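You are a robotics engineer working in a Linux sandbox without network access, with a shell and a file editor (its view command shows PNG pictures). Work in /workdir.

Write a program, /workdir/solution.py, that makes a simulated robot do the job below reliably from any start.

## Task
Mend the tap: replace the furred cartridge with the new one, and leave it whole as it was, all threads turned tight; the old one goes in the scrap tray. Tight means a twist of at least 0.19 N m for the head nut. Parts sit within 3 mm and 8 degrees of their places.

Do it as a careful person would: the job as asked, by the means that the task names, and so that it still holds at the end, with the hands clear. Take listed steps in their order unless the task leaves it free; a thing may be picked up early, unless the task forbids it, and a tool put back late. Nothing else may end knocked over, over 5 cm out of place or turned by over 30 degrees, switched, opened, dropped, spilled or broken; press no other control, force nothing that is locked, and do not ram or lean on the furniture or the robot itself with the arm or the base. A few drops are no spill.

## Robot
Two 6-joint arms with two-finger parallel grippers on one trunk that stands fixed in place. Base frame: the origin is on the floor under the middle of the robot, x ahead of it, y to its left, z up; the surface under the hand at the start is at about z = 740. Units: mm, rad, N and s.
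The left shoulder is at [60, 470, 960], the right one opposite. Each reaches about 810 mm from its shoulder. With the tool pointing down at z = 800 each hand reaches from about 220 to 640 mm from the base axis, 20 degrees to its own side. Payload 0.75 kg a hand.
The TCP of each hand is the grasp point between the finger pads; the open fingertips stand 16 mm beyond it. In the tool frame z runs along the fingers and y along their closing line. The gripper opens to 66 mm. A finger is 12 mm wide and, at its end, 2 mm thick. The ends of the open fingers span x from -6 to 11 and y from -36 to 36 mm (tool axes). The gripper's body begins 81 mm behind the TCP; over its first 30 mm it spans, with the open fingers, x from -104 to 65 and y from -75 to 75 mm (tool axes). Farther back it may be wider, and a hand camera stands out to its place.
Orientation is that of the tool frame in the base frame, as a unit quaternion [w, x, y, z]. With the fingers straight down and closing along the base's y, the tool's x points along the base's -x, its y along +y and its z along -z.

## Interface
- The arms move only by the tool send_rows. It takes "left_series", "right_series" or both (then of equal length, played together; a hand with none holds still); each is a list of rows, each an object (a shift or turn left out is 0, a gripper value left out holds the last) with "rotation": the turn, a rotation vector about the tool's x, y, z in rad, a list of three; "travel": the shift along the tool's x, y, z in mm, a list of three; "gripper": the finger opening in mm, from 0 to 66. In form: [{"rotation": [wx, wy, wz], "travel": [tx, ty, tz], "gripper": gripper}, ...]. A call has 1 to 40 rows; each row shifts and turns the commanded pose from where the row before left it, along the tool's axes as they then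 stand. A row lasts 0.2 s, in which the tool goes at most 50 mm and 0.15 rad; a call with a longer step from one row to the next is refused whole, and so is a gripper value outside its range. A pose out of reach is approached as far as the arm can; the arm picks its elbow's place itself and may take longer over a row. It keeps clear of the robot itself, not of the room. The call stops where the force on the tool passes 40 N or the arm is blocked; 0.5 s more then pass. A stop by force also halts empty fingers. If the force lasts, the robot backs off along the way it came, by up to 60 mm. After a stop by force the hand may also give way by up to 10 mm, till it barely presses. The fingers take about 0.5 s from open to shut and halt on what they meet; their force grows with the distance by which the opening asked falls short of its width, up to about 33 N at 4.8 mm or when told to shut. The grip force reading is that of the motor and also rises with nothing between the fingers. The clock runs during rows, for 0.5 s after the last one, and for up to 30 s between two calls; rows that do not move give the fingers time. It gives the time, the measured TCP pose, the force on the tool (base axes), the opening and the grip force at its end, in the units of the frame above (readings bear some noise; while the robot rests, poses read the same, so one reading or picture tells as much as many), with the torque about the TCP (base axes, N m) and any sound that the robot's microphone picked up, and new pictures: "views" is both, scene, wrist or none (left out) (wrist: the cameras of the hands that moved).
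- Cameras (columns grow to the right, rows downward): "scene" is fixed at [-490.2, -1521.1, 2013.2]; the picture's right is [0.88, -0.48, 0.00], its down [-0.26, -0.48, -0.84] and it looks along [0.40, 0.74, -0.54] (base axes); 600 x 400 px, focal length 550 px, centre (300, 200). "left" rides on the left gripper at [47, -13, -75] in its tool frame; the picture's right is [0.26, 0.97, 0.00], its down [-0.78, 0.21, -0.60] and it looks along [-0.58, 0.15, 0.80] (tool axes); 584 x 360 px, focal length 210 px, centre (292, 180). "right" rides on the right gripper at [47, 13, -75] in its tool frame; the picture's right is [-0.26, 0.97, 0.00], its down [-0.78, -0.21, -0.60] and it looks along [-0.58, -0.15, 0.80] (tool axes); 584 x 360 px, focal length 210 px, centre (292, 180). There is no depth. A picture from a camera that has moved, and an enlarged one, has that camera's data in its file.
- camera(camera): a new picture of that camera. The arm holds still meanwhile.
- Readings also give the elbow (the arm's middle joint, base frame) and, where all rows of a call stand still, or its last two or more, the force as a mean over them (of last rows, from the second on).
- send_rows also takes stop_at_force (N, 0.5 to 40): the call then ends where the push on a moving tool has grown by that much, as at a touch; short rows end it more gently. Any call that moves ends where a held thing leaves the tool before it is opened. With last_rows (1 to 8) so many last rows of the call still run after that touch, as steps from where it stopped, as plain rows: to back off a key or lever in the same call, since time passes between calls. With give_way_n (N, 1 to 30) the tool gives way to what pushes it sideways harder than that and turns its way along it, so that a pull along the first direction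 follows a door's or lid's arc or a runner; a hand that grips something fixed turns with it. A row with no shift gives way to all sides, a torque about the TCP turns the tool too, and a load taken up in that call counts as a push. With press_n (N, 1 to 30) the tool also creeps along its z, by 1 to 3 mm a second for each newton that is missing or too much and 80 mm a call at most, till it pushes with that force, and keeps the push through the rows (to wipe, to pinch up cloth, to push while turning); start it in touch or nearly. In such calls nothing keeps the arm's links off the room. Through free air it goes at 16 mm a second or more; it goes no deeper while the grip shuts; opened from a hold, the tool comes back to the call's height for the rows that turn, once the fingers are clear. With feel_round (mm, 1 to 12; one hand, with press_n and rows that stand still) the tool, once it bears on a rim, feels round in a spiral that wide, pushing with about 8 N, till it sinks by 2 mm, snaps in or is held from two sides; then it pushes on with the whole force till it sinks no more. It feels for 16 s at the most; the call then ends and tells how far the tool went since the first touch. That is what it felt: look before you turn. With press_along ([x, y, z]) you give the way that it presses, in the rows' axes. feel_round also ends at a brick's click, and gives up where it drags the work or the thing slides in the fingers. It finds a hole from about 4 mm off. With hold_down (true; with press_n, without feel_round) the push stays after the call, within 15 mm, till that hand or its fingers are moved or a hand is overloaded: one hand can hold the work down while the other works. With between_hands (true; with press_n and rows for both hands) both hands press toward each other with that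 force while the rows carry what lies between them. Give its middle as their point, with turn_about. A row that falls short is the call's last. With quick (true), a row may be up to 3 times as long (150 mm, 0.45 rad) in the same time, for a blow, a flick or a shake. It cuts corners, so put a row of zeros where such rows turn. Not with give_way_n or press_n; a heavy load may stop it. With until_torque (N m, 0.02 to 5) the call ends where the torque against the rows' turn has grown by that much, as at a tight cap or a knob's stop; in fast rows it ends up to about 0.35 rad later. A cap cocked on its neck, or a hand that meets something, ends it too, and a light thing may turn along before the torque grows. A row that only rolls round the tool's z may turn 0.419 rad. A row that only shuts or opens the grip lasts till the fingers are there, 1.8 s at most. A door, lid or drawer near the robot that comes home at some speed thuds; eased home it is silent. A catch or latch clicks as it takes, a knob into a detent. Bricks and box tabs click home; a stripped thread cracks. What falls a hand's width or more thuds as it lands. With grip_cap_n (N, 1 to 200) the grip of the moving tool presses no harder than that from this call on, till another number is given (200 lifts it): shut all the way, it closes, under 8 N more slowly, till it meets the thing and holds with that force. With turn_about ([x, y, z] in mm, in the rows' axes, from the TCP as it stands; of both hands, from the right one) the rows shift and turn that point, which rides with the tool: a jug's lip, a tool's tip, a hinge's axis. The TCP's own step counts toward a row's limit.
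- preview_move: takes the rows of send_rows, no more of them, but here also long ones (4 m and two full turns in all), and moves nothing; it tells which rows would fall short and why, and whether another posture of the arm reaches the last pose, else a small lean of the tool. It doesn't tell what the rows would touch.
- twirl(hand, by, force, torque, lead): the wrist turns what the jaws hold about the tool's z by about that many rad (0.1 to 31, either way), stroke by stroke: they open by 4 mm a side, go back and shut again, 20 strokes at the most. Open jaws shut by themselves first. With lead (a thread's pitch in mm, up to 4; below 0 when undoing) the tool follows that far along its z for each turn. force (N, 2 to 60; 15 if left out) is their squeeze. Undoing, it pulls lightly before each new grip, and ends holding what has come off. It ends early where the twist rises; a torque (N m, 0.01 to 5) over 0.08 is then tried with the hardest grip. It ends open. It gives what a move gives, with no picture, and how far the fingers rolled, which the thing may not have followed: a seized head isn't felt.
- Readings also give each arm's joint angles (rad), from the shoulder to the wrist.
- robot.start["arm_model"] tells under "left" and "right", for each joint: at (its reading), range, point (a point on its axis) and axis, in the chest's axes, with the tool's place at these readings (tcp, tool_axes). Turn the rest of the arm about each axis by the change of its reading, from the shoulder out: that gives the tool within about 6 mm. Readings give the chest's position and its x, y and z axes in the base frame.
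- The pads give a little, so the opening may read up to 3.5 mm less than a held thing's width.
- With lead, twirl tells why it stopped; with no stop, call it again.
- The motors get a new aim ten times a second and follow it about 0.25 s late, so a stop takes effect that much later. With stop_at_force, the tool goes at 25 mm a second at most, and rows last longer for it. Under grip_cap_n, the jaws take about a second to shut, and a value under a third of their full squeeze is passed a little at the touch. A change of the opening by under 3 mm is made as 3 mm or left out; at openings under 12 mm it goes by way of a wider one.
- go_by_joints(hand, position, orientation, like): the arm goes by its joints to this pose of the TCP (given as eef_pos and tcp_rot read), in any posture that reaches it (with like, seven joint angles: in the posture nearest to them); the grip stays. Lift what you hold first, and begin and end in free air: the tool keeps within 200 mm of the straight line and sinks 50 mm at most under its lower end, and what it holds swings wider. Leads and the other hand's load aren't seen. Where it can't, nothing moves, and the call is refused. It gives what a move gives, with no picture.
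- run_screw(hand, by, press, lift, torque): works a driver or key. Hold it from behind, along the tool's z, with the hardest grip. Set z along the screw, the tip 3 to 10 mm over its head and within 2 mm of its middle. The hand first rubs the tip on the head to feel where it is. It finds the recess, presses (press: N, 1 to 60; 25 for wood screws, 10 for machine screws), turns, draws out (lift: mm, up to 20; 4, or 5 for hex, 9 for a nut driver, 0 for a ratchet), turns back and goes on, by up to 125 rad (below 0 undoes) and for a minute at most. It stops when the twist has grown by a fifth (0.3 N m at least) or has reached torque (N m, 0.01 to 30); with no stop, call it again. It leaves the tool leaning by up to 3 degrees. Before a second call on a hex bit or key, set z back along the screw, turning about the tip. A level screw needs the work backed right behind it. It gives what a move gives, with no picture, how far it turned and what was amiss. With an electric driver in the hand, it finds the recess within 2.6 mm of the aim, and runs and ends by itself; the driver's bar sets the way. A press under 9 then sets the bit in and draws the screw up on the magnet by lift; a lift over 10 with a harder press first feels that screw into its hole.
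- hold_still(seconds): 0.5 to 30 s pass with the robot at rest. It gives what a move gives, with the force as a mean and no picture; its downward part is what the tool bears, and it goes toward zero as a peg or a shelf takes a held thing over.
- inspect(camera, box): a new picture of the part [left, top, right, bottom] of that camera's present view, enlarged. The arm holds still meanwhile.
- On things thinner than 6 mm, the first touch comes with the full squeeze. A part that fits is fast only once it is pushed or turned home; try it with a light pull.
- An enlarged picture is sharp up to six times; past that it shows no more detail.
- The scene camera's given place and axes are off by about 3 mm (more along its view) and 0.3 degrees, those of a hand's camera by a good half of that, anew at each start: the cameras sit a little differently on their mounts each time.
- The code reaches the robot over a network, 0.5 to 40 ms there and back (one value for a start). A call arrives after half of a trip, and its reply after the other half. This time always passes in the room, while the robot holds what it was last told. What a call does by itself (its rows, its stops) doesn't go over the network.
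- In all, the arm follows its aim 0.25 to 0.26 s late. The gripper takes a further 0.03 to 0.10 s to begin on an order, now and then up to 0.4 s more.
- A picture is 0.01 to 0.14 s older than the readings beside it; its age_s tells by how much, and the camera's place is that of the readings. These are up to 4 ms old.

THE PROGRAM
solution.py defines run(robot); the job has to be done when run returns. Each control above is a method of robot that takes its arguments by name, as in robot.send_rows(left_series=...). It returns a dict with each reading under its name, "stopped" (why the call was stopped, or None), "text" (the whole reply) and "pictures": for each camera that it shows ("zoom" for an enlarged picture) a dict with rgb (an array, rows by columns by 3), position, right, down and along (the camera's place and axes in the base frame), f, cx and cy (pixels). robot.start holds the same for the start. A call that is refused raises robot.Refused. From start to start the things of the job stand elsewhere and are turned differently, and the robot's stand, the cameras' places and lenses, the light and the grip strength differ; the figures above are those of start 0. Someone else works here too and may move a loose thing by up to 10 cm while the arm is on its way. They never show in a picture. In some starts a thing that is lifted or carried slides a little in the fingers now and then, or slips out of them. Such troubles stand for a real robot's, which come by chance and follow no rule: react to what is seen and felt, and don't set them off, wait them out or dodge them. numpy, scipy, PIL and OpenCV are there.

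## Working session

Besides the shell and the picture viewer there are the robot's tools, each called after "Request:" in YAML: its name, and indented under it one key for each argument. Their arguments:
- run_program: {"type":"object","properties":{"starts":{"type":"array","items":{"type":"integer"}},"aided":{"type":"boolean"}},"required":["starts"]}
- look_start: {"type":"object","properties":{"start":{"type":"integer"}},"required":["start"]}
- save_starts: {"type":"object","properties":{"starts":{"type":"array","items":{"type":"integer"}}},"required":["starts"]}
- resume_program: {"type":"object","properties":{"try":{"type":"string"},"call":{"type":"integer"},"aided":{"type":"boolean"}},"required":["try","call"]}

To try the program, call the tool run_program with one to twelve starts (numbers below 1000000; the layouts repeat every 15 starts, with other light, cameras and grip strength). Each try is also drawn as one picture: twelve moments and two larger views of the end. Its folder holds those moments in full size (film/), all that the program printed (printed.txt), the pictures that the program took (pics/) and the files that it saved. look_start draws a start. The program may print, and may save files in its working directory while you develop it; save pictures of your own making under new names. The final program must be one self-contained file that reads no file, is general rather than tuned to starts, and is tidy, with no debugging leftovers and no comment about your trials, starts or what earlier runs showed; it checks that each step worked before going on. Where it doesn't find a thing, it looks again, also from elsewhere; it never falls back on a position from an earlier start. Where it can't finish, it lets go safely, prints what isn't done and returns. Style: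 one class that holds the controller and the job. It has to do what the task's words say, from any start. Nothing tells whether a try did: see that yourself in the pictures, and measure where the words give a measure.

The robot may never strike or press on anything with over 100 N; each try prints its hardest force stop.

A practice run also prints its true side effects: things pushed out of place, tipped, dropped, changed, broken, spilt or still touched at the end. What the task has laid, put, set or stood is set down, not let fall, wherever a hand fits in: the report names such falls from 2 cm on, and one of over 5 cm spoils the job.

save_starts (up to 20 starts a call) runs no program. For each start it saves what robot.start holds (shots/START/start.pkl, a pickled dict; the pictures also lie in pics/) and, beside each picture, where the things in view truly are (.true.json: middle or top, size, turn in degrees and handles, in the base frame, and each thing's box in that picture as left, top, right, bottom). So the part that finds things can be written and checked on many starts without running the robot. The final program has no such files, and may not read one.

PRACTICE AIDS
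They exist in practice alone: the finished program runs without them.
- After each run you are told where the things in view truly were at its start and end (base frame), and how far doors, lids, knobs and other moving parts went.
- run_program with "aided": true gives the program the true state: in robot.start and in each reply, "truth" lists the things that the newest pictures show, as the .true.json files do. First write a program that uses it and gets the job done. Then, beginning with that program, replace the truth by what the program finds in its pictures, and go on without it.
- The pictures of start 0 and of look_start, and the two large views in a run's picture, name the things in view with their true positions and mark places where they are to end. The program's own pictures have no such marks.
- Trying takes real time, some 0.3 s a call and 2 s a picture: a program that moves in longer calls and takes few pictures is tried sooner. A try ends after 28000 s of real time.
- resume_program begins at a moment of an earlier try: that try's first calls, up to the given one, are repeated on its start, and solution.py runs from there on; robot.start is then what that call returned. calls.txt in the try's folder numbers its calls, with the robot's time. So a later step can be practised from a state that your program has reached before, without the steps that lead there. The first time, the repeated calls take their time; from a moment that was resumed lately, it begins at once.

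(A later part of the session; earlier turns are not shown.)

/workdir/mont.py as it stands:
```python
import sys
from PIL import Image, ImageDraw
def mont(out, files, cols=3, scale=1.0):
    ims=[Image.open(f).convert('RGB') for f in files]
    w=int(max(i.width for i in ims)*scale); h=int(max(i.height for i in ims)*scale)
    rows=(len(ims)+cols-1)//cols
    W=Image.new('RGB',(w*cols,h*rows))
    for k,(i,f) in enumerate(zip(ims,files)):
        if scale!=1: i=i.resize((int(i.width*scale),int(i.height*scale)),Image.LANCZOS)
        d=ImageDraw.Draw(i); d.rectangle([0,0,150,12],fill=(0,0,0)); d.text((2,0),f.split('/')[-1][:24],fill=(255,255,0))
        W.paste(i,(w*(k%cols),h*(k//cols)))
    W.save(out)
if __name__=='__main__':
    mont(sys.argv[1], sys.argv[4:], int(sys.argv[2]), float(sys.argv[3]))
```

```bash
cd /workdir; python3 mont.py /tmp/m.png 2 1 runs/048_start207/dbg/0218_held_new.jpg runs/048_start207/dbg/0217_sight.jpg runs/048_start207/dbg/0212_held_old.jpg runs/048_start208/dbg/*held_new.jpg; cat look.py
```

```text
    # ------------------------------------------------------------- looking

    def enlarge(self, arm, points, margin=6):
        """An enlarged picture of that part of the arm's view which holds the points."""
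        whole = self.robot.start["pictures"][arm.name]
        size = np.array(whole["rgb"].shape[1::-1])
        pixels = np.clip(project(whole, true_camera(arm, arm.q), points), 0, size)
        low, high = pixels.min(0) - margin, pixels.max(0) + margin
        box = np.clip(((high - low) / size).max(), 1 / 6, 1) * size
        corner = np.clip((low + high - box) / 2, 0, size - box)
        box = [int(round(v)) for v in (*corner, *(corner + box))]
        return self.call("inspect", camera=arm.name, box=box)["pictures"]["zoom"]

    def whole_view(self, camera):
        return self.call("camera", camera=camera)["pictures"][camera]

    def match(self, arm, picture, outlines, pivot, spread, rounds=1):
        """Fits the outlines, less what the fingers hide of them, to a picture of the arm's camera."""
        camera = true_camera(arm, arm.q)
        tool = inverse(camera) @ self.pose(arm)

        def in_sight(view):
            eye = view[:3, 3]
            return [(kind, points[seen], normals[seen]) for kind, points, normals in outlines(eye)
                    for seen in [~behind_fingers(points, eye, view @ tool, arm.gap)]]

        return fit(picture, camera, in_sight, pivot, spread, self.chance, rounds)

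    def landmarks(self, eye):
        screws = [circle((38 * a, 48 * b, 9.3), 4.25, eye) for a in (1, -1) for b in (1, -1)]
        found = [("plate", *block((0, 0), (49.8, 59.8), 8.1, eye, 1.4)),
                 ("screw", *map(np.vstack, zip(*screws))),
                 ("grey", *block((50, -159.9), (21.9, 49.9), 21.8, eye)),
                 ("hole", *circle((50, -185, 21.8), 12.75, eye))]
        if self.is_at(self.new, HOLDER) and not self.rider(self.new):
            found.append(("brass", *circle((*HOLDER, 50), 15.45, eye)))
        tap = np.array(FIXTURES[:6] + [(0, 0, 21, 0, self.top(part)) for part in self.parts if self.on_tap(part)])
        found = [(kind, points[seen], normals[seen]) for kind, points, normals in found
                 for seen in [~behind_posts(points, eye, tap)]]
        if not any(map(self.on_tap, self.parts)):
            found.append(("bore", *circle(UP * 122, 12.7, eye)))
        for part in [part for part in (self.cap, self.nut, self.ring, self.old, self.new) if self.is_at(part, AXIS)][:1]:
            found += [line for line in lathe(part.drums, stand(UP * part.pose[2, 3], UP), eye) if line[0] != "any"]
        return found

    def camera_jacobian(self, arm, x):
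        camera = true_camera(arm, arm.q, x)
        return camera, np.array([between(camera, true_camera(arm, arm.q, x + 1e-5 * e)) for e in np.eye(27)]).T / 1e-5

    def sight(self, arm, first=False):
        """Improves the arm's calibration by the outlines of the tap and the holder; returns whether it saw them."""
        outlines = self.landmarks(true_camera(arm, arm.q)[:3, 3])
        picture = self.enlarge(arm, np.vstack([line[1] for line in outlines]), 30 if first else 6)
        keep = np.ones(27)
        keep[6:12] = np.exp(-np.abs(arm.q - arm.q_seen).sum() / 1.5)
        arm.x, arm.cov, arm.q_seen = arm.x * keep, arm.cov * np.outer(keep, keep), arm.q.copy()
        arm.cov[6:12, 6:12] += np.diag((1 - keep[6:12] ** 2) * arm.slop ** 2)
        noise = np.diag(np.array([.1, .1, .1, 5e-4, 5e-4, 5e-4]) ** 2)
        prior, jacobian = self.camera_jacobian(arm, arm.x)
        found = self.match(arm, picture, self.landmarks, prior[:3, 3], jacobian @ arm.cov @ jacobian.T + noise, 5 if first else 2)
        if found.good < 25 or found.whole < (.4 if arm.hold is None else .33):
            return False
        camera, x = inverse(found.motion) @ prior, arm.x
        for _ in range(3):
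            at, jacobian = self.camera_jacobian(arm, x)
            spread = jacobian @ arm.cov @ jacobian.T + noise
            gain = arm.cov @ jacobian.T @ np.linalg.inv(spread)
            x = arm.x + gain @ (between(at, camera) + jacobian @ (x - arm.x))
        arm.x, arm.cov = x, arm.cov - gain @ (spread - found.spread) @ gain.T
        return True

    def find_tap(self):
        """The place of the tap's blue plate in the base frame, roughly."""
        low, high, total = np.array([150., -400.]), np.array([750., 400.]), 0
        for picture in self.views:
            score = slab_scores(picture, nudged(camera_frame(picture), -UP * TABLE_Z), blue, (50, 60), 0., 8., low, high)
            total = total + cv2.GaussianBlur(cv2.dilate(np.maximum(score, 0), np.ones((5, 5))), (0, 0), 4)
        return peak(total, low)

    def calibrate(self, arm):
        """Looks at the tap from several sides, to learn where the hand truly is."""
        self.reset(arm, self.find_tap())
        self.make_way(arm)
        bearing, far = self.bearing(arm, AXIS), np.linalg.norm(arm.x[15:17])
        back, way, seen = max(50, far - 530), arm.x[15:17] / far, 0
        stations = [(0, 240, 0, 0), (0, 260, .5, 0), (0, 250, 1.3, 0), (0, 250, -.6, 0), (60, 230, 0, .35), (0, 240, 0, 0)]
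        for more, z, turn, lean in stations:
            turn += self.chance.uniform(-.2, .2) * min(self.setbacks, 2)
            self.move(arm, tool_frame(np.r_[way * (back + more), z], bearing + turn * arm.side, lean), rest=1)
            seen += self.sight(arm, not seen)
        if seen < 4:
            self.views = [self.whole_view(camera) for camera in ("scene", "left", "right")]
            raise Trouble("the %s camera has not found the tap" % arm.name)
        arm.lean = self.lean_for(arm, AXIS)
        self.move(arm, tool_frame(np.r_[way * 25, CARRY_Z], self.bearing(arm, AXIS), arm.lean), rest=1)
        self.sight(arm)

    def look_at(self, arm, place, turn=0.):
        """Aims the hand's camera at a place from high up, with the fingers out of the way."""
        heading = self.bearing(arm, place) + turn
        way = place - 70 * np.array([np.cos(heading), np.sin(heading)]) - arm.x[15:17]
        self.make_way(arm)
        self.travel(arm, tool_frame(np.r_[arm.x[15:17] + unit(way) * np.clip(np.linalg.norm(way), 300, 525), 250], heading))
        if arm.hold is None:
            self.grip(arm, 66)

    def locate_tray(self, arm):
        """Looks for the red tray; returns whether it is in view."""
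        picture, camera = self.whole_view(arm.name), true_camera(arm, arm.q)
        low, high, turns = np.array([-250., 0.]), np.array([200., 420.]), np.arange(24) * np.pi / 24
        scores = np.array([slab_scores(picture, camera, red, TRAY_HALF + 1, turn, 26., low, high) for turn in turns])
        if scores.max() < .25:
            return False
        best = scores.max((1, 2)).argmax()
        self.tray = frame(np.r_[peak(scores[best], low), 0], rotm(UP * turns[best]))
        return True

    def find_tray(self):
        for place, turn in (((0, 180), 0), ((-60, 260), .6), ((-60, 120), -.6), ((40, 280), -.6)):
            self.look_at(self.left, np.array(place, float), turn)
            if self.locate_tray(self.left):
                return
        raise Trouble("the tray is not to be seen")

    def examine(self, arm, part, guesses):
        """Fits the part to a close picture from each guess; returns the best fit, which is bare if it lacks the ring."""
        def outlines(drums, pose, eye):
            return lathe(drums, pose, eye) + [coil(pose, eye)] * (part is self.spring)

        (height, radius), camera = self.size(part), true_camera(arm, arm.q)
        radius, held = radius + 2 * np.sqrt(guesses[0].spread[:3, :3].max()), bool(arm.hold) and arm.hold.part is part
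        box = [(x, y, z) for x in (-radius, radius) for y in (-radius, radius) for z in (-5, height + 10)]
        picture, fits = self.enlarge(arm, np.vstack([apply(guess.pose, box) for guess in guesses])), []
        for bare in [False] + [True] * (self.rider(part) is self.ring):
            for guess in guesses:
                lines = partial(outlines, part.drums if bare else self.drums(part), guess.pose)
                found = self.match(arm, picture, lines, guess.pivot, guess.spread)
                pose, rating = found.motion @ guess.pose, found.whole + found.share
                if part.name in STREAKS and abs(guess.pose[2, 2]) < .65:  # lying, their edges mirror the table
                    low, high, gain = STREAKS[part.name]
                    rating += gain * ramp(streaks(picture, camera, pose, part.drums[0]), low, high) - .15
                rating = rating * ((found.share > .16 or held) and found.surprise < 5) - guess.doubt
                if part.sought:  # a find counts only if its edges enclose most of the part, and an upright cap by its dot
                    outline = apply(found.motion, np.vstack([line[1] for line in lines(camera[:3, 3])]))
                    rating *= ramp(found.extent / (area(project(picture, camera, outline)) + 1), .4, .72)
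                    rating *= .5 if "dot" in found.unseen and guess.pose[2, 2] > .8 else 1
                fits.append(SimpleNamespace(rating=rating, pose=pose, middle=apply(pose, UP * part.waist[0]), bare=bare))
        return max(fits, key=lambda each: each.rating - .1 * each.bare)

    @staticmethod
    def guess(part, pose, spread, doubt=0.):
        """A guess at a part's pose: how far off it may be sideways, in height, in tilt and in turn, and how unlikely it is."""
        return SimpleNamespace(pose=pose, pivot=apply(pose, UP * part.waist[0]), doubt=doubt,
                               spread=np.diag(np.array(spread)[[0, 0, 1, 2, 2, 3]]) ** 2)

    def accept(self, part, found):
        """Notes where a part was found, and whether its rider has left it."""
        upright, level = found.pose[2, 2] > .8, unit(found.pose[:3, 2] * [1, 1, 0])
        if self.rider(part) and (found.bare and upright or part is self.nut and not upright):
            self.lose(part.carries)
        lies_flat = -.2 < found.pose[2, 2] < 0
        self.put(part, stand(found.middle - level * part.waist[0], level) if lies_flat else found.pose)

    def locate(self, arm, part):
        """Looks whether and where exactly a part is."""
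        if self.on_tap(part) or self.is_at(part, HOLDER):
            self.sight(arm)
        flat = min(abs(part.pose[2, 2] - level) for level in (1, -1)) < .01
        spread = (6, 1, .02, .01) if flat else (6, 1, .05, .12) if abs(part.pose[2, 2]) < .15 else (6, 3, .12, .12)
        found = self.examine(arm, part, [self.guess(part, part.pose, spread)])
        excuses = bool(arm.hold) + (not self.stands(part)) + min(count_near(part.finds, found.middle, 10), 2)
        if found.rating < SEEN - .11 * excuses:
            self.put(part, part.pose, False)
            raise Trouble("the %s is not where it was" % part.name)
        self.accept(part, found)

    def check_hold(self, arm):
        """Looks how the held part sits in the fingers and whether it has slid down in them; returns whether it saw that."""
        hold, tool, guesses = arm.hold, self.pose(arm), []
        axes, pose = np.kron(np.eye(2), tool[:3, :3]), tool @ hold.local
        steady = self.stands(hold.part) and hold.part.name not in ("cap", "nut", "spring")  # and its tilt hardly shows
        for slide, scale, doubt in ((0, 1., 0.), (0, 2.5, .08), (12, 1.5, .08), (24, 1.5, .08)):
            sway = .015 if steady else .08 * scale
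            spread = axes @ np.diag([3 * scale, .8, 3 * scale, .015, sway, .01]) ** 2 @ axes.T
            guesses.append(SimpleNamespace(pose=nudged(pose, -UP * slide), pivot=apply(tool, PAD), spread=spread, doubt=doubt))
        found = self.examine(arm, hold.part, guesses)
        if found.rating < SEEN - .12:
            return False
        hold.local = inverse(tool) @ found.pose
        hold.slide += apply(pose, UP * hold.part.waist[0])[2] - found.middle[2]
        return True

    # ----------------------------------------------------------- searching

    def seats(self, part):
        """Feet of the free seats that the part may have fallen into."""
        if part is self.old or part is self.new:
            return [np.r_[place, z] for place, z in ((AXIS, part.home), (HOLDER, 4.))
                    if not self.is_at(self.old, place) and not self.is_at(self.new, place)]
        ledges = [apply(each.pose, UP * each.ledge) for each in self.parts
                  if each.carries is part and each.placed and self.stands(each)]
        return ledges if part is self.ring or part is self.spring else [UP * part.home]

    def odd_points(self, arm, place):
        """Points round the place at which something is seen that is neither the bench nor known, each with how striking it is."""
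        picture, camera = self.whole_view(arm.name), true_camera(arm, arm.q)
        eye, low, height = camera[:3, 3], place - 200, 12.
        colours, inside = top_view(picture, camera, low, place + 200, height, 2.5)
        points = np.dstack([*(np.indices(inside.shape).T * 2.5 + low).T, np.full(inside.shape, height)])
        hidden = behind_fingers(points[::3, ::3].reshape(-1, 3), eye, self.pose(arm), arm.gap).reshape(inside[::3, ::3].shape)
        hidden = cv2.dilate(cv2.resize(hidden.astype(np.uint8), inside.shape[::-1]), np.ones((5, 5)))
        for x, y, radius, bottom, top in self.posts():
            rims = np.vstack([circle((x, y, z), radius + 3, eye)[0] for z in (bottom, top + 3)]) - eye
            corners = (eye[:2] + rims[:, :2] * (height - eye[2]) / rims[:, 2:] - low) / 2.5
            cv2.fillConvexPoly(hidden, cv2.convexHull(corners[:, ::-1].astype(np.int32)), 1)
        x, y = (eye[:2] + (points - eye)[..., :2] * eye[2] / (eye[2] - height)).transpose(2, 0, 1)
        clear = inside & (hidden == 0) & (np.hypot(np.abs(x) - 38, np.abs(y) - 48) > 11) & (x > -232) & (x < 230)
        bare = np.median(colours[clear & (wood(colours) > .5)], 0)
        paler, yellower = redness(bare) - redness(colours), warmth(colours) - redness(colours) - warmth(bare) + redness(bare)
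        odd = np.maximum(ramp(paler, .07, .14), ramp(yellower, .15, .3) * (paler > -.05))
        odd *= clear & ~large_areas((odd > .5) | ~clear)
        odd *= (np.abs(x) > 57) | (np.abs(y) > 67) | (light(colours) > .8 * light(bare)) & (blue(colours) < .5)
        vivid = ramp(np.ptp(colours, axis=-1) / (colours.max(-1) + 1), .5, .65)
        score = blob(odd * np.where(np.abs(y) < 262, 1, .7 * (1 - vivid)))
        tops = np.argwhere((score == cv2.dilate(score, np.ones((21, 21)))) & (score > .1))
        return [(score[i, j], points[i, j]) for i, j in tops]

    def tumbles(self, part, eye, point):
        """Guesses at a part that is seen at the point: standing, lying, leaning, upturned or tipped onto its neck."""
        ways = [(0., 1, (8, 1.5, .02, .01), 0.), (1.52 if part.home == self.new.home else np.pi / 2, 12, (8, 1.5, .05, .18), .05),
                (.7, 6, (8, 4, .25, .25), .25)]
        ways += [(np.pi, 1, (8, 1.5, .02, .01), .1)] * (part is self.cap or part is self.nut)
        ways += [(2.24, 10, (8, 1.5, .08, .22), .1)] * (part is self.nut)
        guesses = []
        for tilt, count, spread, doubt in ways:
            for turn in np.arange(count) * 2 * np.pi / count:
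                axis = rotm(UP * turn) @ [np.sin(tilt), 0, np.cos(tilt)]
                middle = apply(self.resting(part, self.ground(point[:2]), axis), UP * part.waist[0])
                place = eye[:2] + (point - eye)[:2] * (eye[2] - middle[2]) / (eye[2] - point[2])
                guesses.append(self.guess(part, self.resting(part, self.ground(place), axis), spread, doubt))
        return guesses

    def scan(self, part, place, turn, hints, dull):
        """Fits a lost part to its seats, to the hints and to the oddest points round a place; dull ones count less."""
        arm = self.nearer(place)
        self.look_at(arm, place, turn)
        self.sight(arm)
        eye, posts, fits = true_camera(arm, arm.q)[:3, 3], self.posts(), []
        for foot in self.seats(part):
            if np.linalg.norm(foot[:2] - place) < 110:
                found = self.examine(arm, part, [self.guess(part, stand(foot, UP), (1.5, 3, .02, .01)),
                                                 self.guess(part, stand(foot + 10 * UP, UP), (4, 8, .15, .01), .25)])
                fits += [found] * bool(found.pose[2, 3] > foot[2] - (9 if part is self.nut else 3.5))
        odd = sorted(self.odd_points(arm, place), key=lambda each: -each[0] * .5 ** count_near(dull, each[1], 20))
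        for point in (hints + [point for _, point in odd if not count_near(hints, point, 25)])[:4]:
            found = self.examine(arm, part, self.tumbles(part, eye, point))
            in_the_open = self.room(np.linspace(found.middle, eye, 80), posts)[:, :len(posts)].min() > -2
            if in_the_open and found.rating > SEEN - .12:
                fits.append(found)
            else:
                dull.append(point)
        return [found for found in fits if found.rating > SEEN - .12]

    def search(self, part):
        """Looks for a lost part, first round the place where it was last; a doubtful find is looked at from another side."""
        def credit(found):
            agreeing = [other.rating for view in seen if all(each is not found for each in view) for other in view
                        if np.linalg.norm(other.middle - found.middle) < 8 and abs(other.pose[:3, 2] @ found.pose[:3, 2]) > .85]
            return found.rating + .5 * max(agreeing, default=0) - min(.3 * count_near(part.finds, found.middle, 20), .45)

        last, aside = np.clip(self.middle(part)[:2], [-150, -400], [80, 260]), self.chance.uniform(-.4, .4)
        places = sorted(LOOKOUTS, key=lambda place: np.linalg.norm(place - last))
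        views = [(last, turn, []) for turn in (0, .9, -.9)] + [(place, turn, []) for turn in (.4, -.6) for place in places]
        part.sought, seen, dull = part.sought + 1, [], []
        while views:
            place, turn, hints = views.pop(0)
            seen.append(self.scan(part, place, turn + aside, hints, dull))
            fits = sum(seen, [])
            best = max(fits, key=credit, default=None)
            if best and credit(best) > SEEN + (.4 if views else .08):
                part.sought = 0
                part.finds.append(best.middle)
                return self.accept(part, best)
            views[:0] = [(found.middle[:2], turn - np.copysign(.9, turn - .1), [found.middle]) for found in seen[-1]
                         if credit(found) > SEEN and count_near([each.middle for each in fits], found.middle, 25) < 3][:1]
        for other in self.parts:  # an unproven find on the table may be this part
            if other.finds and other.placed and self.top(other) < 50 and not self.over_tray(self.middle(other)):
                self.put(other, other.pose, False)
                other.sought = 1
        raise Trouble("the %s is not to be seen" % part.name)
```

View /tmp/m.png

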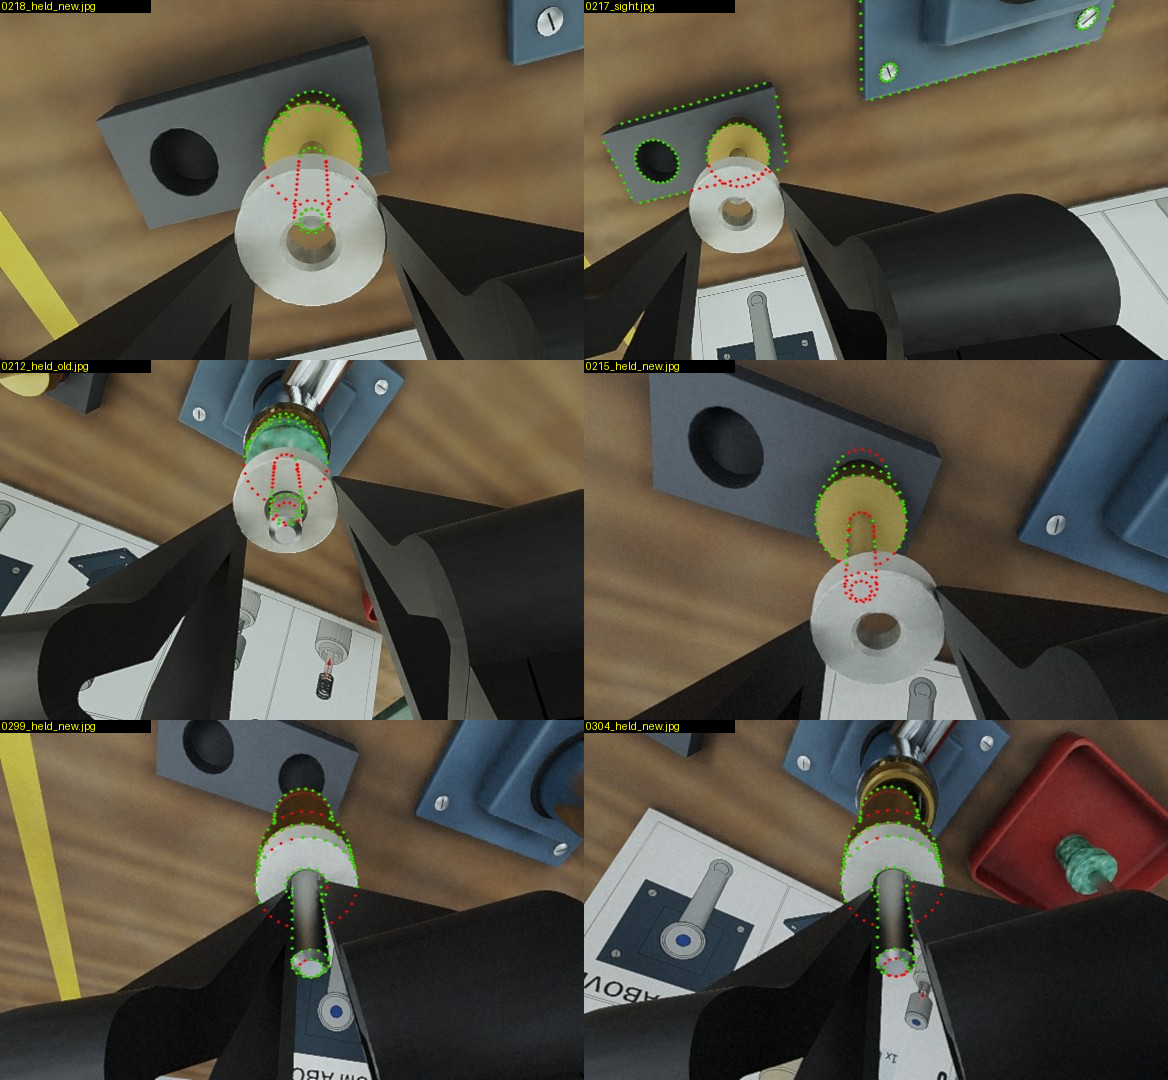

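```bash
cd /workdir; grep -n "^SEEN" geo.py vis.py arms.py; for r in runs/04[1-8]_*; do grep -h "held_new" $r/log.txt 2>/dev/null | grep -E "at \[ *(4[5-9]|5[0-5])\. +-13[0-9]\. +4[0-9]" | head -1 | sed -E 's/.*r=([0-9.]+).*/\1/' ; done | sort -n | tr '\n' ' '; echo; cat plan.py
```

```text
geo.py:41:SEEN = .68  # the rating of a fit from which a part counts as seen
0.54 0.83 0.84 0.85 0.86 0.87 0.87 0.87 0.87 0.87 0.87 0.88 0.88 0.89 0.90 0.90 0.90 0.91 0.92 0.95 0.95 0.95 0.96 0.97 0.99 1.00 1.02 1.04 1.04 1.08 1.11 1.14 1.15 1.17 1.19 1.19 1.19 1.20 1.22 1.22 1.22 1.24 1.24 1.24 1.24 1.26 1.32 1.34 
    # ------------------------------------------------------------ planning

    @staticmethod
    def bearing(arm, point):
        way = np.asarray(point)[:2] - arm.x[15:17]
        return np.arctan2(way[1], way[0])

    @staticmethod
    def stretch(arm, pose):
        """Distance from the shoulder to the wrist."""
        return np.linalg.norm(apply(pose, [0, 0, -200]) - arm.x[15:18])

    def nearer(self, point):
        return min(self.arms, key=lambda arm: np.linalg.norm(point[:2] - arm.x[15:17]))

    @staticmethod
    def carry_z(arm):
        """The carrying height, which grows where a held part has slid down."""
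        return CARRY_Z + (max(arm.hold.slide - 4, 0) if arm.hold else 0)

    def lean_for(self, arm, place):
        """The least lean at which the arm reaches over the place with ease."""
        point = np.r_[place[:2], CARRY_Z]
        return next((lean for lean in np.arange(0, 1.2, .05)
                     if self.stretch(arm, tool_frame(point, self.bearing(arm, point), lean)) < 586), 1.2)

    def hub(self, arm, place):
        """An easy pose at the carrying height over the place."""
        return tool_frame(np.r_[place[:2], self.carry_z(arm)], self.bearing(arm, place), self.lean_for(arm, place))

    def raised(self, arm, pose):
        """The pose lifted to the carrying height, or the hub if the arm can't keep that attitude up there."""
        high = nudged(pose, UP * max(self.carry_z(arm) - pose[2, 3], 0))
        return self.hub(arm, pose[:2, 3]) if is_slanted(pose) or self.stretch(arm, high) > 594 else high

    def posts(self, but=None):
        """Upright posts that enclose all that stands about, but for the parts at one place."""
        posts = list(FIXTURES)
        for part in self.parts:
            height, radius = self.size(part)
            if part.placed and (but is None or np.linalg.norm((self.middle(part) - but)[:2]) > 12):
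                along = np.linspace(10, height - 10, 1 if self.stands(part) else 4)
                posts += [(*point[:2], radius, 0, self.top(part)) for point in apply(part.pose, along[:, None] * UP)]
        if self.tray is not None:
            rim = [np.r_[TRAY_HALF * way, 0] for s in np.linspace(-1, 1, 9) for way in ((s, 1), (s, -1), (1, s), (-1, s))]
            posts += [(x, y, 4, 0, 30) for x, y, _ in apply(self.tray, rim)]
        return np.array(posts, float)

    def room(self, points, posts):
        """How far the points keep from each post, the leaflet, the robot's stand, and the neighbouring work."""
        x, y, z = points.T[..., None]
        beside = np.hypot(x - posts[:, 0], y - posts[:, 1]) - posts[:, 2]
        leaflet = max([95] + [self.middle(part)[0] + 20 for part in self.parts if part.placed])
        return np.c_[np.maximum(beside, np.maximum(posts[:, 3] - z, z - posts[:, 4])),
                     (leaflet + .55 * z - x) * .85,
                     np.maximum(x - self.right.x[15] - 112, z - 135),
                     np.maximum(y + 300, np.minimum(z - 10, np.maximum(40 - x, z - 110)))]

    def effort(self, arm, poses, opening, posts, bound):
        """What speaks against coming down through these poses: little room, the reach, a straight wrist, an earlier stop."""
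        def crowding(tools):
            room = self.room(np.vstack([apply(tool, hand_points(round(opening))) for tool in tools]), posts).min(0)
            return .04 * np.sort(np.maximum(15 - room, 0) ** 2)[-4:].sum()

        if crowding(poses) > bound:
            return np.inf
        path = [solve(arm, self.hub(arm, poses[0][:2, 3]), np.r_[arm.q[0], .5, 1., 0., 1.2, 0.])[0]]
        for goal in [self.raised(arm, poses[0])] + poses:
            more = route(arm, path[-1], goal, 40.)
            if more is None:
                return np.inf
            path += more
        tools = [true_tool(arm, q)[0] for q in path]
        barred = sum(any(np.linalg.norm(between(tool, pose) / np.repeat([50, .35], 3)) < 1 for tool in tools) for pose in arm.barred)
        return (30 * max(.5 - min(q[4] for q in path), 0) + max(max(self.stretch(arm, tool) for tool in tools) - 594, 0)
                + crowding([tool for tool in tools if tool[2, 3] < CARRY_Z - 5]) + 80 * barred)

    def rank(self, options, effort, bound=300.):
        """Of the options (a cost and a choice), the least sum of cost and effort and its choice; setbacks make it vary."""
        best, least = None, min(cost for cost, _ in options)
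        options = [(cost - least + self.chance.random() * min(.4 * self.setbacks, 2), choice) for cost, choice in options]
        for tried, (cost, choice) in enumerate(sorted(options, key=lambda option: option[0])):
            if cost + .01 * tried < bound:
                total = cost + effort(choice, bound - cost)
                bound, best = (total, choice) if total < bound else (bound, best)
        return bound, best

    def easiest(self, options, effort):
        choice = self.rank(options, effort)[1]
        if choice is None:
            raise Trouble("the arm finds no way to get there")
        return choice

    def headings(self, arm, point):
        """Headings that the wrist can take at the point, each with a cost."""
        return [(abs(turn + .1 * arm.side), self.bearing(arm, point) + turn) for turn in np.arange(-7, 8) * .25]

    def grip_pose(self, part, heading, lean):
        """The tool's pose for a grip on the part, clear of the ground; a flat ring is taken with the fingertips."""
        local = [3.5 + 8 * lean, 0, 16] if part is self.ring and self.stands(part) else PAD
        pose = tool_frame(apply(part.pose, UP * self.hold_place(part)[0]), heading, lean, local)
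        return nudged(pose, UP * max(2.5 - self.clearance(pose), 0))

    def clearance(self, tool):
        """The height of the hand's lowest point over the ground under the fingers."""
        return apply(tool, hand_points(0))[:, 2].min() - self.ground(tool[:2, 3])[2]

    def hold_place(self, part):
        return part.grip if self.stands(part) else part.waist

    def opening(self, part):
        return min(self.hold_place(part)[1] + 22, 64)

    def before(self, part, grip):
        """The pose from which the hand looks at the part and goes in for that grip."""
        return nudged(grip, (-grip[:3, 2] if is_slanted(grip) else UP) * (self.top(part) + 34 - grip[2, 3]))

    def holding(self, arm, point, heading):
        """The tool pose at which the held part rests on the point: upright, or laid if the hand can't lean that far."""
        hold = arm.hold
        lean = np.clip(upright_lean(hold.local[:3, 2]) + hold.tilt, *LEANS)
        axis = tool_frame(point, heading, lean)[:3, :3] @ hold.local[:3, 2]
        return tool_frame(self.resting(hold.part, point, axis)[:3, 3], heading, lean, hold.local[:3, 3])

    def grips(self, arm, part):
        """Options of heading and lean for a grip, and their effort; those cost more from which the part can't be stood up."""
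        point, axis = self.middle(part), part.pose[:3, 2]
        usual, posts, options = max(arm.lean, self.lean_for(arm, point)), self.posts(point), []
        along = [(0., np.arctan2(axis[1], axis[0]) + turn) for turn in (0, np.pi)]
        for cost, heading in self.headings(arm, point) if abs(axis[2]) > .96 else along:
            for lean in [usual] if self.is_at(part, AXIS) or self.is_at(part, HOLDER) else [usual, .3, .6, -.3, *LEANS]:
                local = tool_frame(point, heading, lean)[:3, :3].T @ axis
                turns = quarter_turns(local)
                leaning = (lean != usual) + 2 * abs(lean - usual) + 2 * abs(upright_lean(local) + turns * np.pi / 2 - usual)
                laying = abs(turns) * (part is not self.old) * (12 + 30 * part.times_laid)
                options.append((cost + leaning + laying, (heading, lean)))

        def effort(choice, bound):
            grip = self.grip_pose(part, *choice)
            return self.effort(arm, [self.before(part, grip), grip], self.opening(part), posts, bound)

        return options, effort

    def placings(self, arm, spots, hover, taker=None):
        """Options of point and heading for the held part, and their effort, with that of the arm that is to take it there."""
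        hold = arm.hold

        def effort(choice, bound):
            point, heading = choice
            poses = [self.holding(arm, point + UP * height, heading) for height in (hover, 0)]
            total = self.effort(arm, poses, hold.gap + 20, self.posts(point), bound)
            if taker and total < bound:
                self.put(hold.part, self.at_rest(hold.part, poses[1] @ hold.local), False)
                total += self.rank(*self.grips(taker, hold.part), bound - total + 1)[0]
            return total

        return [(cost + more, (point, heading)) for cost, point in spots for more, heading in self.headings(arm, point)], effort

    def free_spots(self, arms):
        """Clear points of the table, each with a cost that grows where these arms reach it badly."""
        grid = np.array([(x, y) for x in range(-190, 31, 20) for y in range(-255, 236, 20)], float)
        room = np.min([self.room(np.c_[grid, np.full(len(grid), z)], self.posts()).min(1) for z in (20., 70.)], 0)
        return [(.02 * abs(x + 70) + .01 * abs(y + 135) + max(58 - free, 0) + max(140 - np.hypot(x, y), 0)
                 + .3 * max(self.right.x[15] + 215 - x, 0)
                 + sum(20 * max(self.lean_for(arm, (x, y)) - .2, 0) for arm in arms), np.array([x, y, 0.]))
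                for (x, y), free in zip(grid, room) if free > 30 and not self.over_tray([x, y, 0])]

    def travel(self, arm, goal, step=25.):
        """Goes to the goal pose by way of a height that clears everything."""
        start = self.pose(arm)
        way = between(start, goal)
        if np.linalg.norm(way[:2]) > 15 or np.linalg.norm(way[3:]) > .6:
            first, last = self.raised(arm, start), self.raised(arm, goal)
            if start[2, 3] < self.carry_z(arm) - 8:
                self.move(arm, first, 20.)
            if route(arm, arm.q, last, 40.) is None or np.linalg.norm(between(first, last)[3:]) > 2:
                self.move(arm, self.hub(arm, start[:2, 3]))
                self.move(arm, self.hub(arm, goal[:2, 3]))
            if goal[2, 3] < self.carry_z(arm) - 8:
                self.move(arm, last, 20.)
        self.move(arm, goal, step)

    def park(self, arm):
        rest = np.r_[arm.x[15:17] + [200, -150 * arm.side], 300]
        if np.linalg.norm(self.pose(arm)[:3, 3] - rest) > 30:
            self.travel(arm, tool_frame(rest, -.5 * arm.side))

    def make_way(self, arm):
        """Takes the other arm out of this one's way."""
        self.park(self.left if arm is self.right else self.right)
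```

```bash
cd /workdir; rm -rf runs/*/pics; cat geo.py
```

```text
"""Mends a tap with two arms: takes off cap, nut and ring, swaps the cartridge, and builds the tap up again.

Each arm first learns where its hand truly is by fitting the outlines of the tap to its camera's pictures. Every part is
looked at before it is gripped, in the fingers, and after it has been set down. The next step always follows from what is
known about the parts, so that one that has slipped or was moved is searched for, picked up, and fitted after all.
"""
from collections import Counter
from functools import lru_cache, partial
from itertools import dropwhile
from types import SimpleNamespace

import cv2
import numpy as np
from scipy.spatial.transform import Rotation

# Places are given in the tap's frame: its origin is on the table under the tap's axis, its axes are the base's.
UP = np.array([0., 0., 1.])
TABLE_Z = 740.
CARRY_Z = 230.
AXIS = np.zeros(2)
HOLDER = np.array([50., -135.])  # the new cartridge's seat in the holder that is fixed beside the tap
TRAY_HALF = np.array([70., 55.])
LEAD = 2.5 / (2 * np.pi)  # of the nut's thread, per radian
NUT_TIGHT_Z, NUT_FREE_Z = 110., 117.5  # of the nut's lower rim

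# Upright posts that enclose the tap with its spout, and the holder of the new cartridge: x, y, radius, bottom, top.
FIXTURES = [(0, 0, 24, 0, 120), (0, 0, 38, 0, 25),
            (-35, 0, 16, 55, 94), (-55, 0, 16, 65, 98), (-75, 0, 16, 67, 100), (-95, 0, 17, 58, 100),
            (50, -132, 27, 0, 22), (50, -160, 25, 0, 22), (50, -188, 27, 0, 22)]

# Places whose views cover the table in a search.
LOOKOUTS = np.array([(-50, -150), (-50, 0), (-50, 150), (10, -270), (0, 260), (-150, -70), (-150, 90), (-130, -290),
                     (-20, -410), (100, -90), (100, 100)], float)

JOINTS = [0, 1, 3, 4, 5, 6]  # those of the readings that move
FRICTION = np.array([6., 13., 11., 4., 4., 5.5]) * 1e-3  # how far each joint trails its command
BEND = np.array([0, -.5, 1, 0, -.5, 0])  # a joint motion that hardly moves the hand of a nearly stretched arm
PAD = np.array([3., 0., 6.])  # the middle of the finger pads, in tool axes
LEANS = (-.6, .85)  # how far the hand may lean backwards and forwards
TRIES = 8
SEEN = .68  # the rating of a fit from which a part counts as seen

# The parts as stacks of drums: bottom, top, radius, and the kinds of edge that the side and the ends show.
CAP = [(0, 35.4, 19.5, "steel", "metal"), (35.4, 37.4, 17.5, None, "any"), (37.4, 37.4, 6.9, None, "dot"), (0, 0, 16, None, "dark")]
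NUT = [(.5, 35.5, 21.5, "steel", "metal"), (35.5, 43.3, 14.8, "any", "any"), (.5, .5, 17.5, None, "dark")]
SPRING = [(0, 22, 8.7, "steel", "any")]
RING = [(0, 9.5, 15.4, "cream", "cream"), (9.5, 9.5, 6.3, None, "any")]
STEM = [(46.5, 89.5, 4.3, "steel", "any"), (89.5, 91, 2.8, None, "any")]
OLD = [(0, 36, 12, "green", None), (36, 46.5, 15.5, "green", "green")] + STEM
SEALS = [(z - .7, z + .7, 12.2, "seal", "seal") for z in (7.5, 25.5)]
NEW = [(0, 36, 12, "gold", None), (36, 46, 15.5, "gold", "brass")] + SEALS + STEM

# Streaks of light on a part's side: from which to which strength they count, and how much.
STREAKS = {"cap": (1.2, 2.8, .4), "nut": (3., 7., .6)}


class Trouble(Exception):
    """A step has not worked."""


# ---------------------------------------------------------------- geometry

def rotm(v):
    angle = np.linalg.norm(v)
    if angle < 1e-12:
        return np.eye(3)
    x, y, z = np.asarray(v) / angle
    k = np.array([[0, -z, y], [z, 0, -x], [-y, x, 0]])
    return np.eye(3) + np.sin(angle) * k + (1 - np.cos(angle)) * k @ k


def rotv(rot):
    return Rotation.from_matrix(rot).as_rotvec()


def frame(position, rot):
    pose = np.eye(4)
    u, _, vt = np.linalg.svd(rot)
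    pose[:3, :3], pose[:3, 3] = u @ vt, position
    return pose


def inverse(pose):
    out = np.eye(4)
    out[:3, :3] = pose[:3, :3].T
    out[:3, 3] = -out[:3, :3] @ pose[:3, 3]
    return out


def apply(pose, points):
    return np.asarray(points, float) @ pose[:3, :3].T + pose[:3, 3]


def nudged(pose, step):
    """The pose shifted by step[:3] and turned about its own origin by step[3:]."""
    out = pose.copy()
    out[:3, 3] += step[:3]
    if len(step) > 3:
        out[:3, :3] = rotm(step[3:]) @ pose[:3, :3]
    return out


def between(start, end):
    return np.r_[end[:3, 3] - start[:3, 3], rotv(end[:3, :3] @ start[:3, :3].T)]


def count_near(points, point, radius):
    return sum(np.linalg.norm(each[:2] - point[:2]) < radius for each in points)


def tool_frame(position, heading, lean=0., local=(0., 0., 0.)):
    """The tool with its point local at position: fingers down, leaning along heading, closing line level."""
    rot = rotm(UP * heading) @ rotm([0, -lean, 0]) @ np.diag([-1., 1., -1.])
    return frame(np.asarray(position, float) - rot @ local, rot)


def attitude(pose):
    """Heading and lean of a tool pose."""
    return np.arctan2(-pose[0, 1], pose[1, 1]), np.arctan2(-pose[2, 0], -pose[2, 2])


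def upright_lean(axis):
    """The lean at which a held part stands upright whose axis, in tool axes, is this."""
    return np.arctan2(-axis[0], -axis[2])


def quarter_turns(axis):
    """By how many quarter turns such a part must be off upright for the hand to clear the table."""
    return next(n for n in (0, 1, -1, 2, -2) if LEANS[0] - .22 < upright_lean(axis) + n * np.pi / 2 < LEANS[1] + .22)


def is_slanted(pose):
    return not -.15 < attitude(pose)[1] < .8


@lru_cache(None)
def hand_points(opening):
    """Points on the outside of the fingers, the gripper's body and the wrist, in tool axes."""
    points = [(x, y, z) for x in np.linspace(-104, 65, 8) for y in np.linspace(-75, 75, 7) for z in (-81, -111)
              if z == -81 or x in (-104, 65) or abs(y) == 75]
    points += [(x, y, z) for x in (-35, 35) for y in (-35, 35) for z in (-150, -190, -230)]
    for s in np.linspace(0, 1, 7):
        for x in (-6 - 18 * s, 11 + 18 * s):
            for y in (opening / 2, opening / 2 + 3 + 39 * s):
                points += [(x, y, 18 - 99 * s), (x, -y, 18 - 99 * s)]
    return np.array(points, float)


def forward(arm, q):
    """Tool pose in the base frame and its Jacobian."""
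    rot, shift = np.eye(3), np.zeros(3)
    axes, points = np.zeros((6, 3)), np.zeros((6, 3))
    for i in range(6):
        axes[i], points[i] = rot @ arm.axes[i], rot @ arm.points[i] + shift
        rot = rot @ rotm(arm.axes[i] * (q[i] - arm.at[i]))
        shift = points[i] - rot @ arm.points[i]
    pose = np.eye(4)
    pose[:3, :3], pose[:3, 3] = rot, shift
    pose = pose @ arm.tool
    return pose, np.vstack([np.cross(axes, pose[:3, 3] - points).T, axes.T])


def true_tool(arm, q, x=None):
    """Tool pose in the tap's frame for the joint readings q, under the calibration x."""
    x = arm.x if x is None else x
    q = q + x[0:6] + x[6:12]
    a, b, c = np.cumsum(q[[1, 2, 4]])
    q[[1, 2, 4]] += x[12:15] * [.5 * np.sin(a) + .5 * np.sin(b + .2), np.sin(b + .2), np.sin(c + .2)]
    pose, jacobian = forward(arm, q)
    rot = rotm(x[18:21])
    pose[:3, :3], pose[:3, 3] = rot @ pose[:3, :3], rot @ (pose[:3, 3] - arm.points[1]) + x[15:18]
    return pose, np.vstack([rot @ jacobian[:3], rot @ jacobian[3:]])


def true_camera(arm, q, x=None):
    x = arm.x if x is None else x
    return true_tool(arm, q, x)[0] @ nudged(arm.mount, x[21:27])


def solve(arm, goal, q):
    """Joint readings at which the tool truly has the goal pose, and what is left of the error."""
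    weight = np.array([1, 1, 1, 200, 200, 200.])
    for _ in range(60):
        pose, jacobian = true_tool(arm, q)
        error, jacobian = between(pose, goal) * weight, jacobian * weight[:, None]
        if np.linalg.norm(error) < .02:
            break
        step = np.linalg.solve(jacobian.T @ jacobian + 4 * np.eye(6), jacobian.T @ error)
        q = np.clip(q + step / max(1, np.abs(step).max() / .3), *arm.limits)
    return q, np.linalg.norm(error)


def route(arm, q, goal, step):
    """Joint waypoints along the straight line to the goal pose, closer at both ends; None if that is out of reach."""
    start, path, bend = true_tool(arm, q)[0], [], min(q[4] - .02, .22)  # a straight wrist can't be steered
    way = between(start, goal)
    count = int(max(np.linalg.norm(way[:3]) / step, np.linalg.norm(way[3:]) / .09) * 1.25) + 1
    for t in np.arange(1, count + 1) / count:
        q, error = solve(arm, nudged(start, way * (t - np.sin(2 * np.pi * t) / (8 * np.pi))), q)
        if error > 1 or q[4] < bend:
            return None
        path.append(q)
    return path
```

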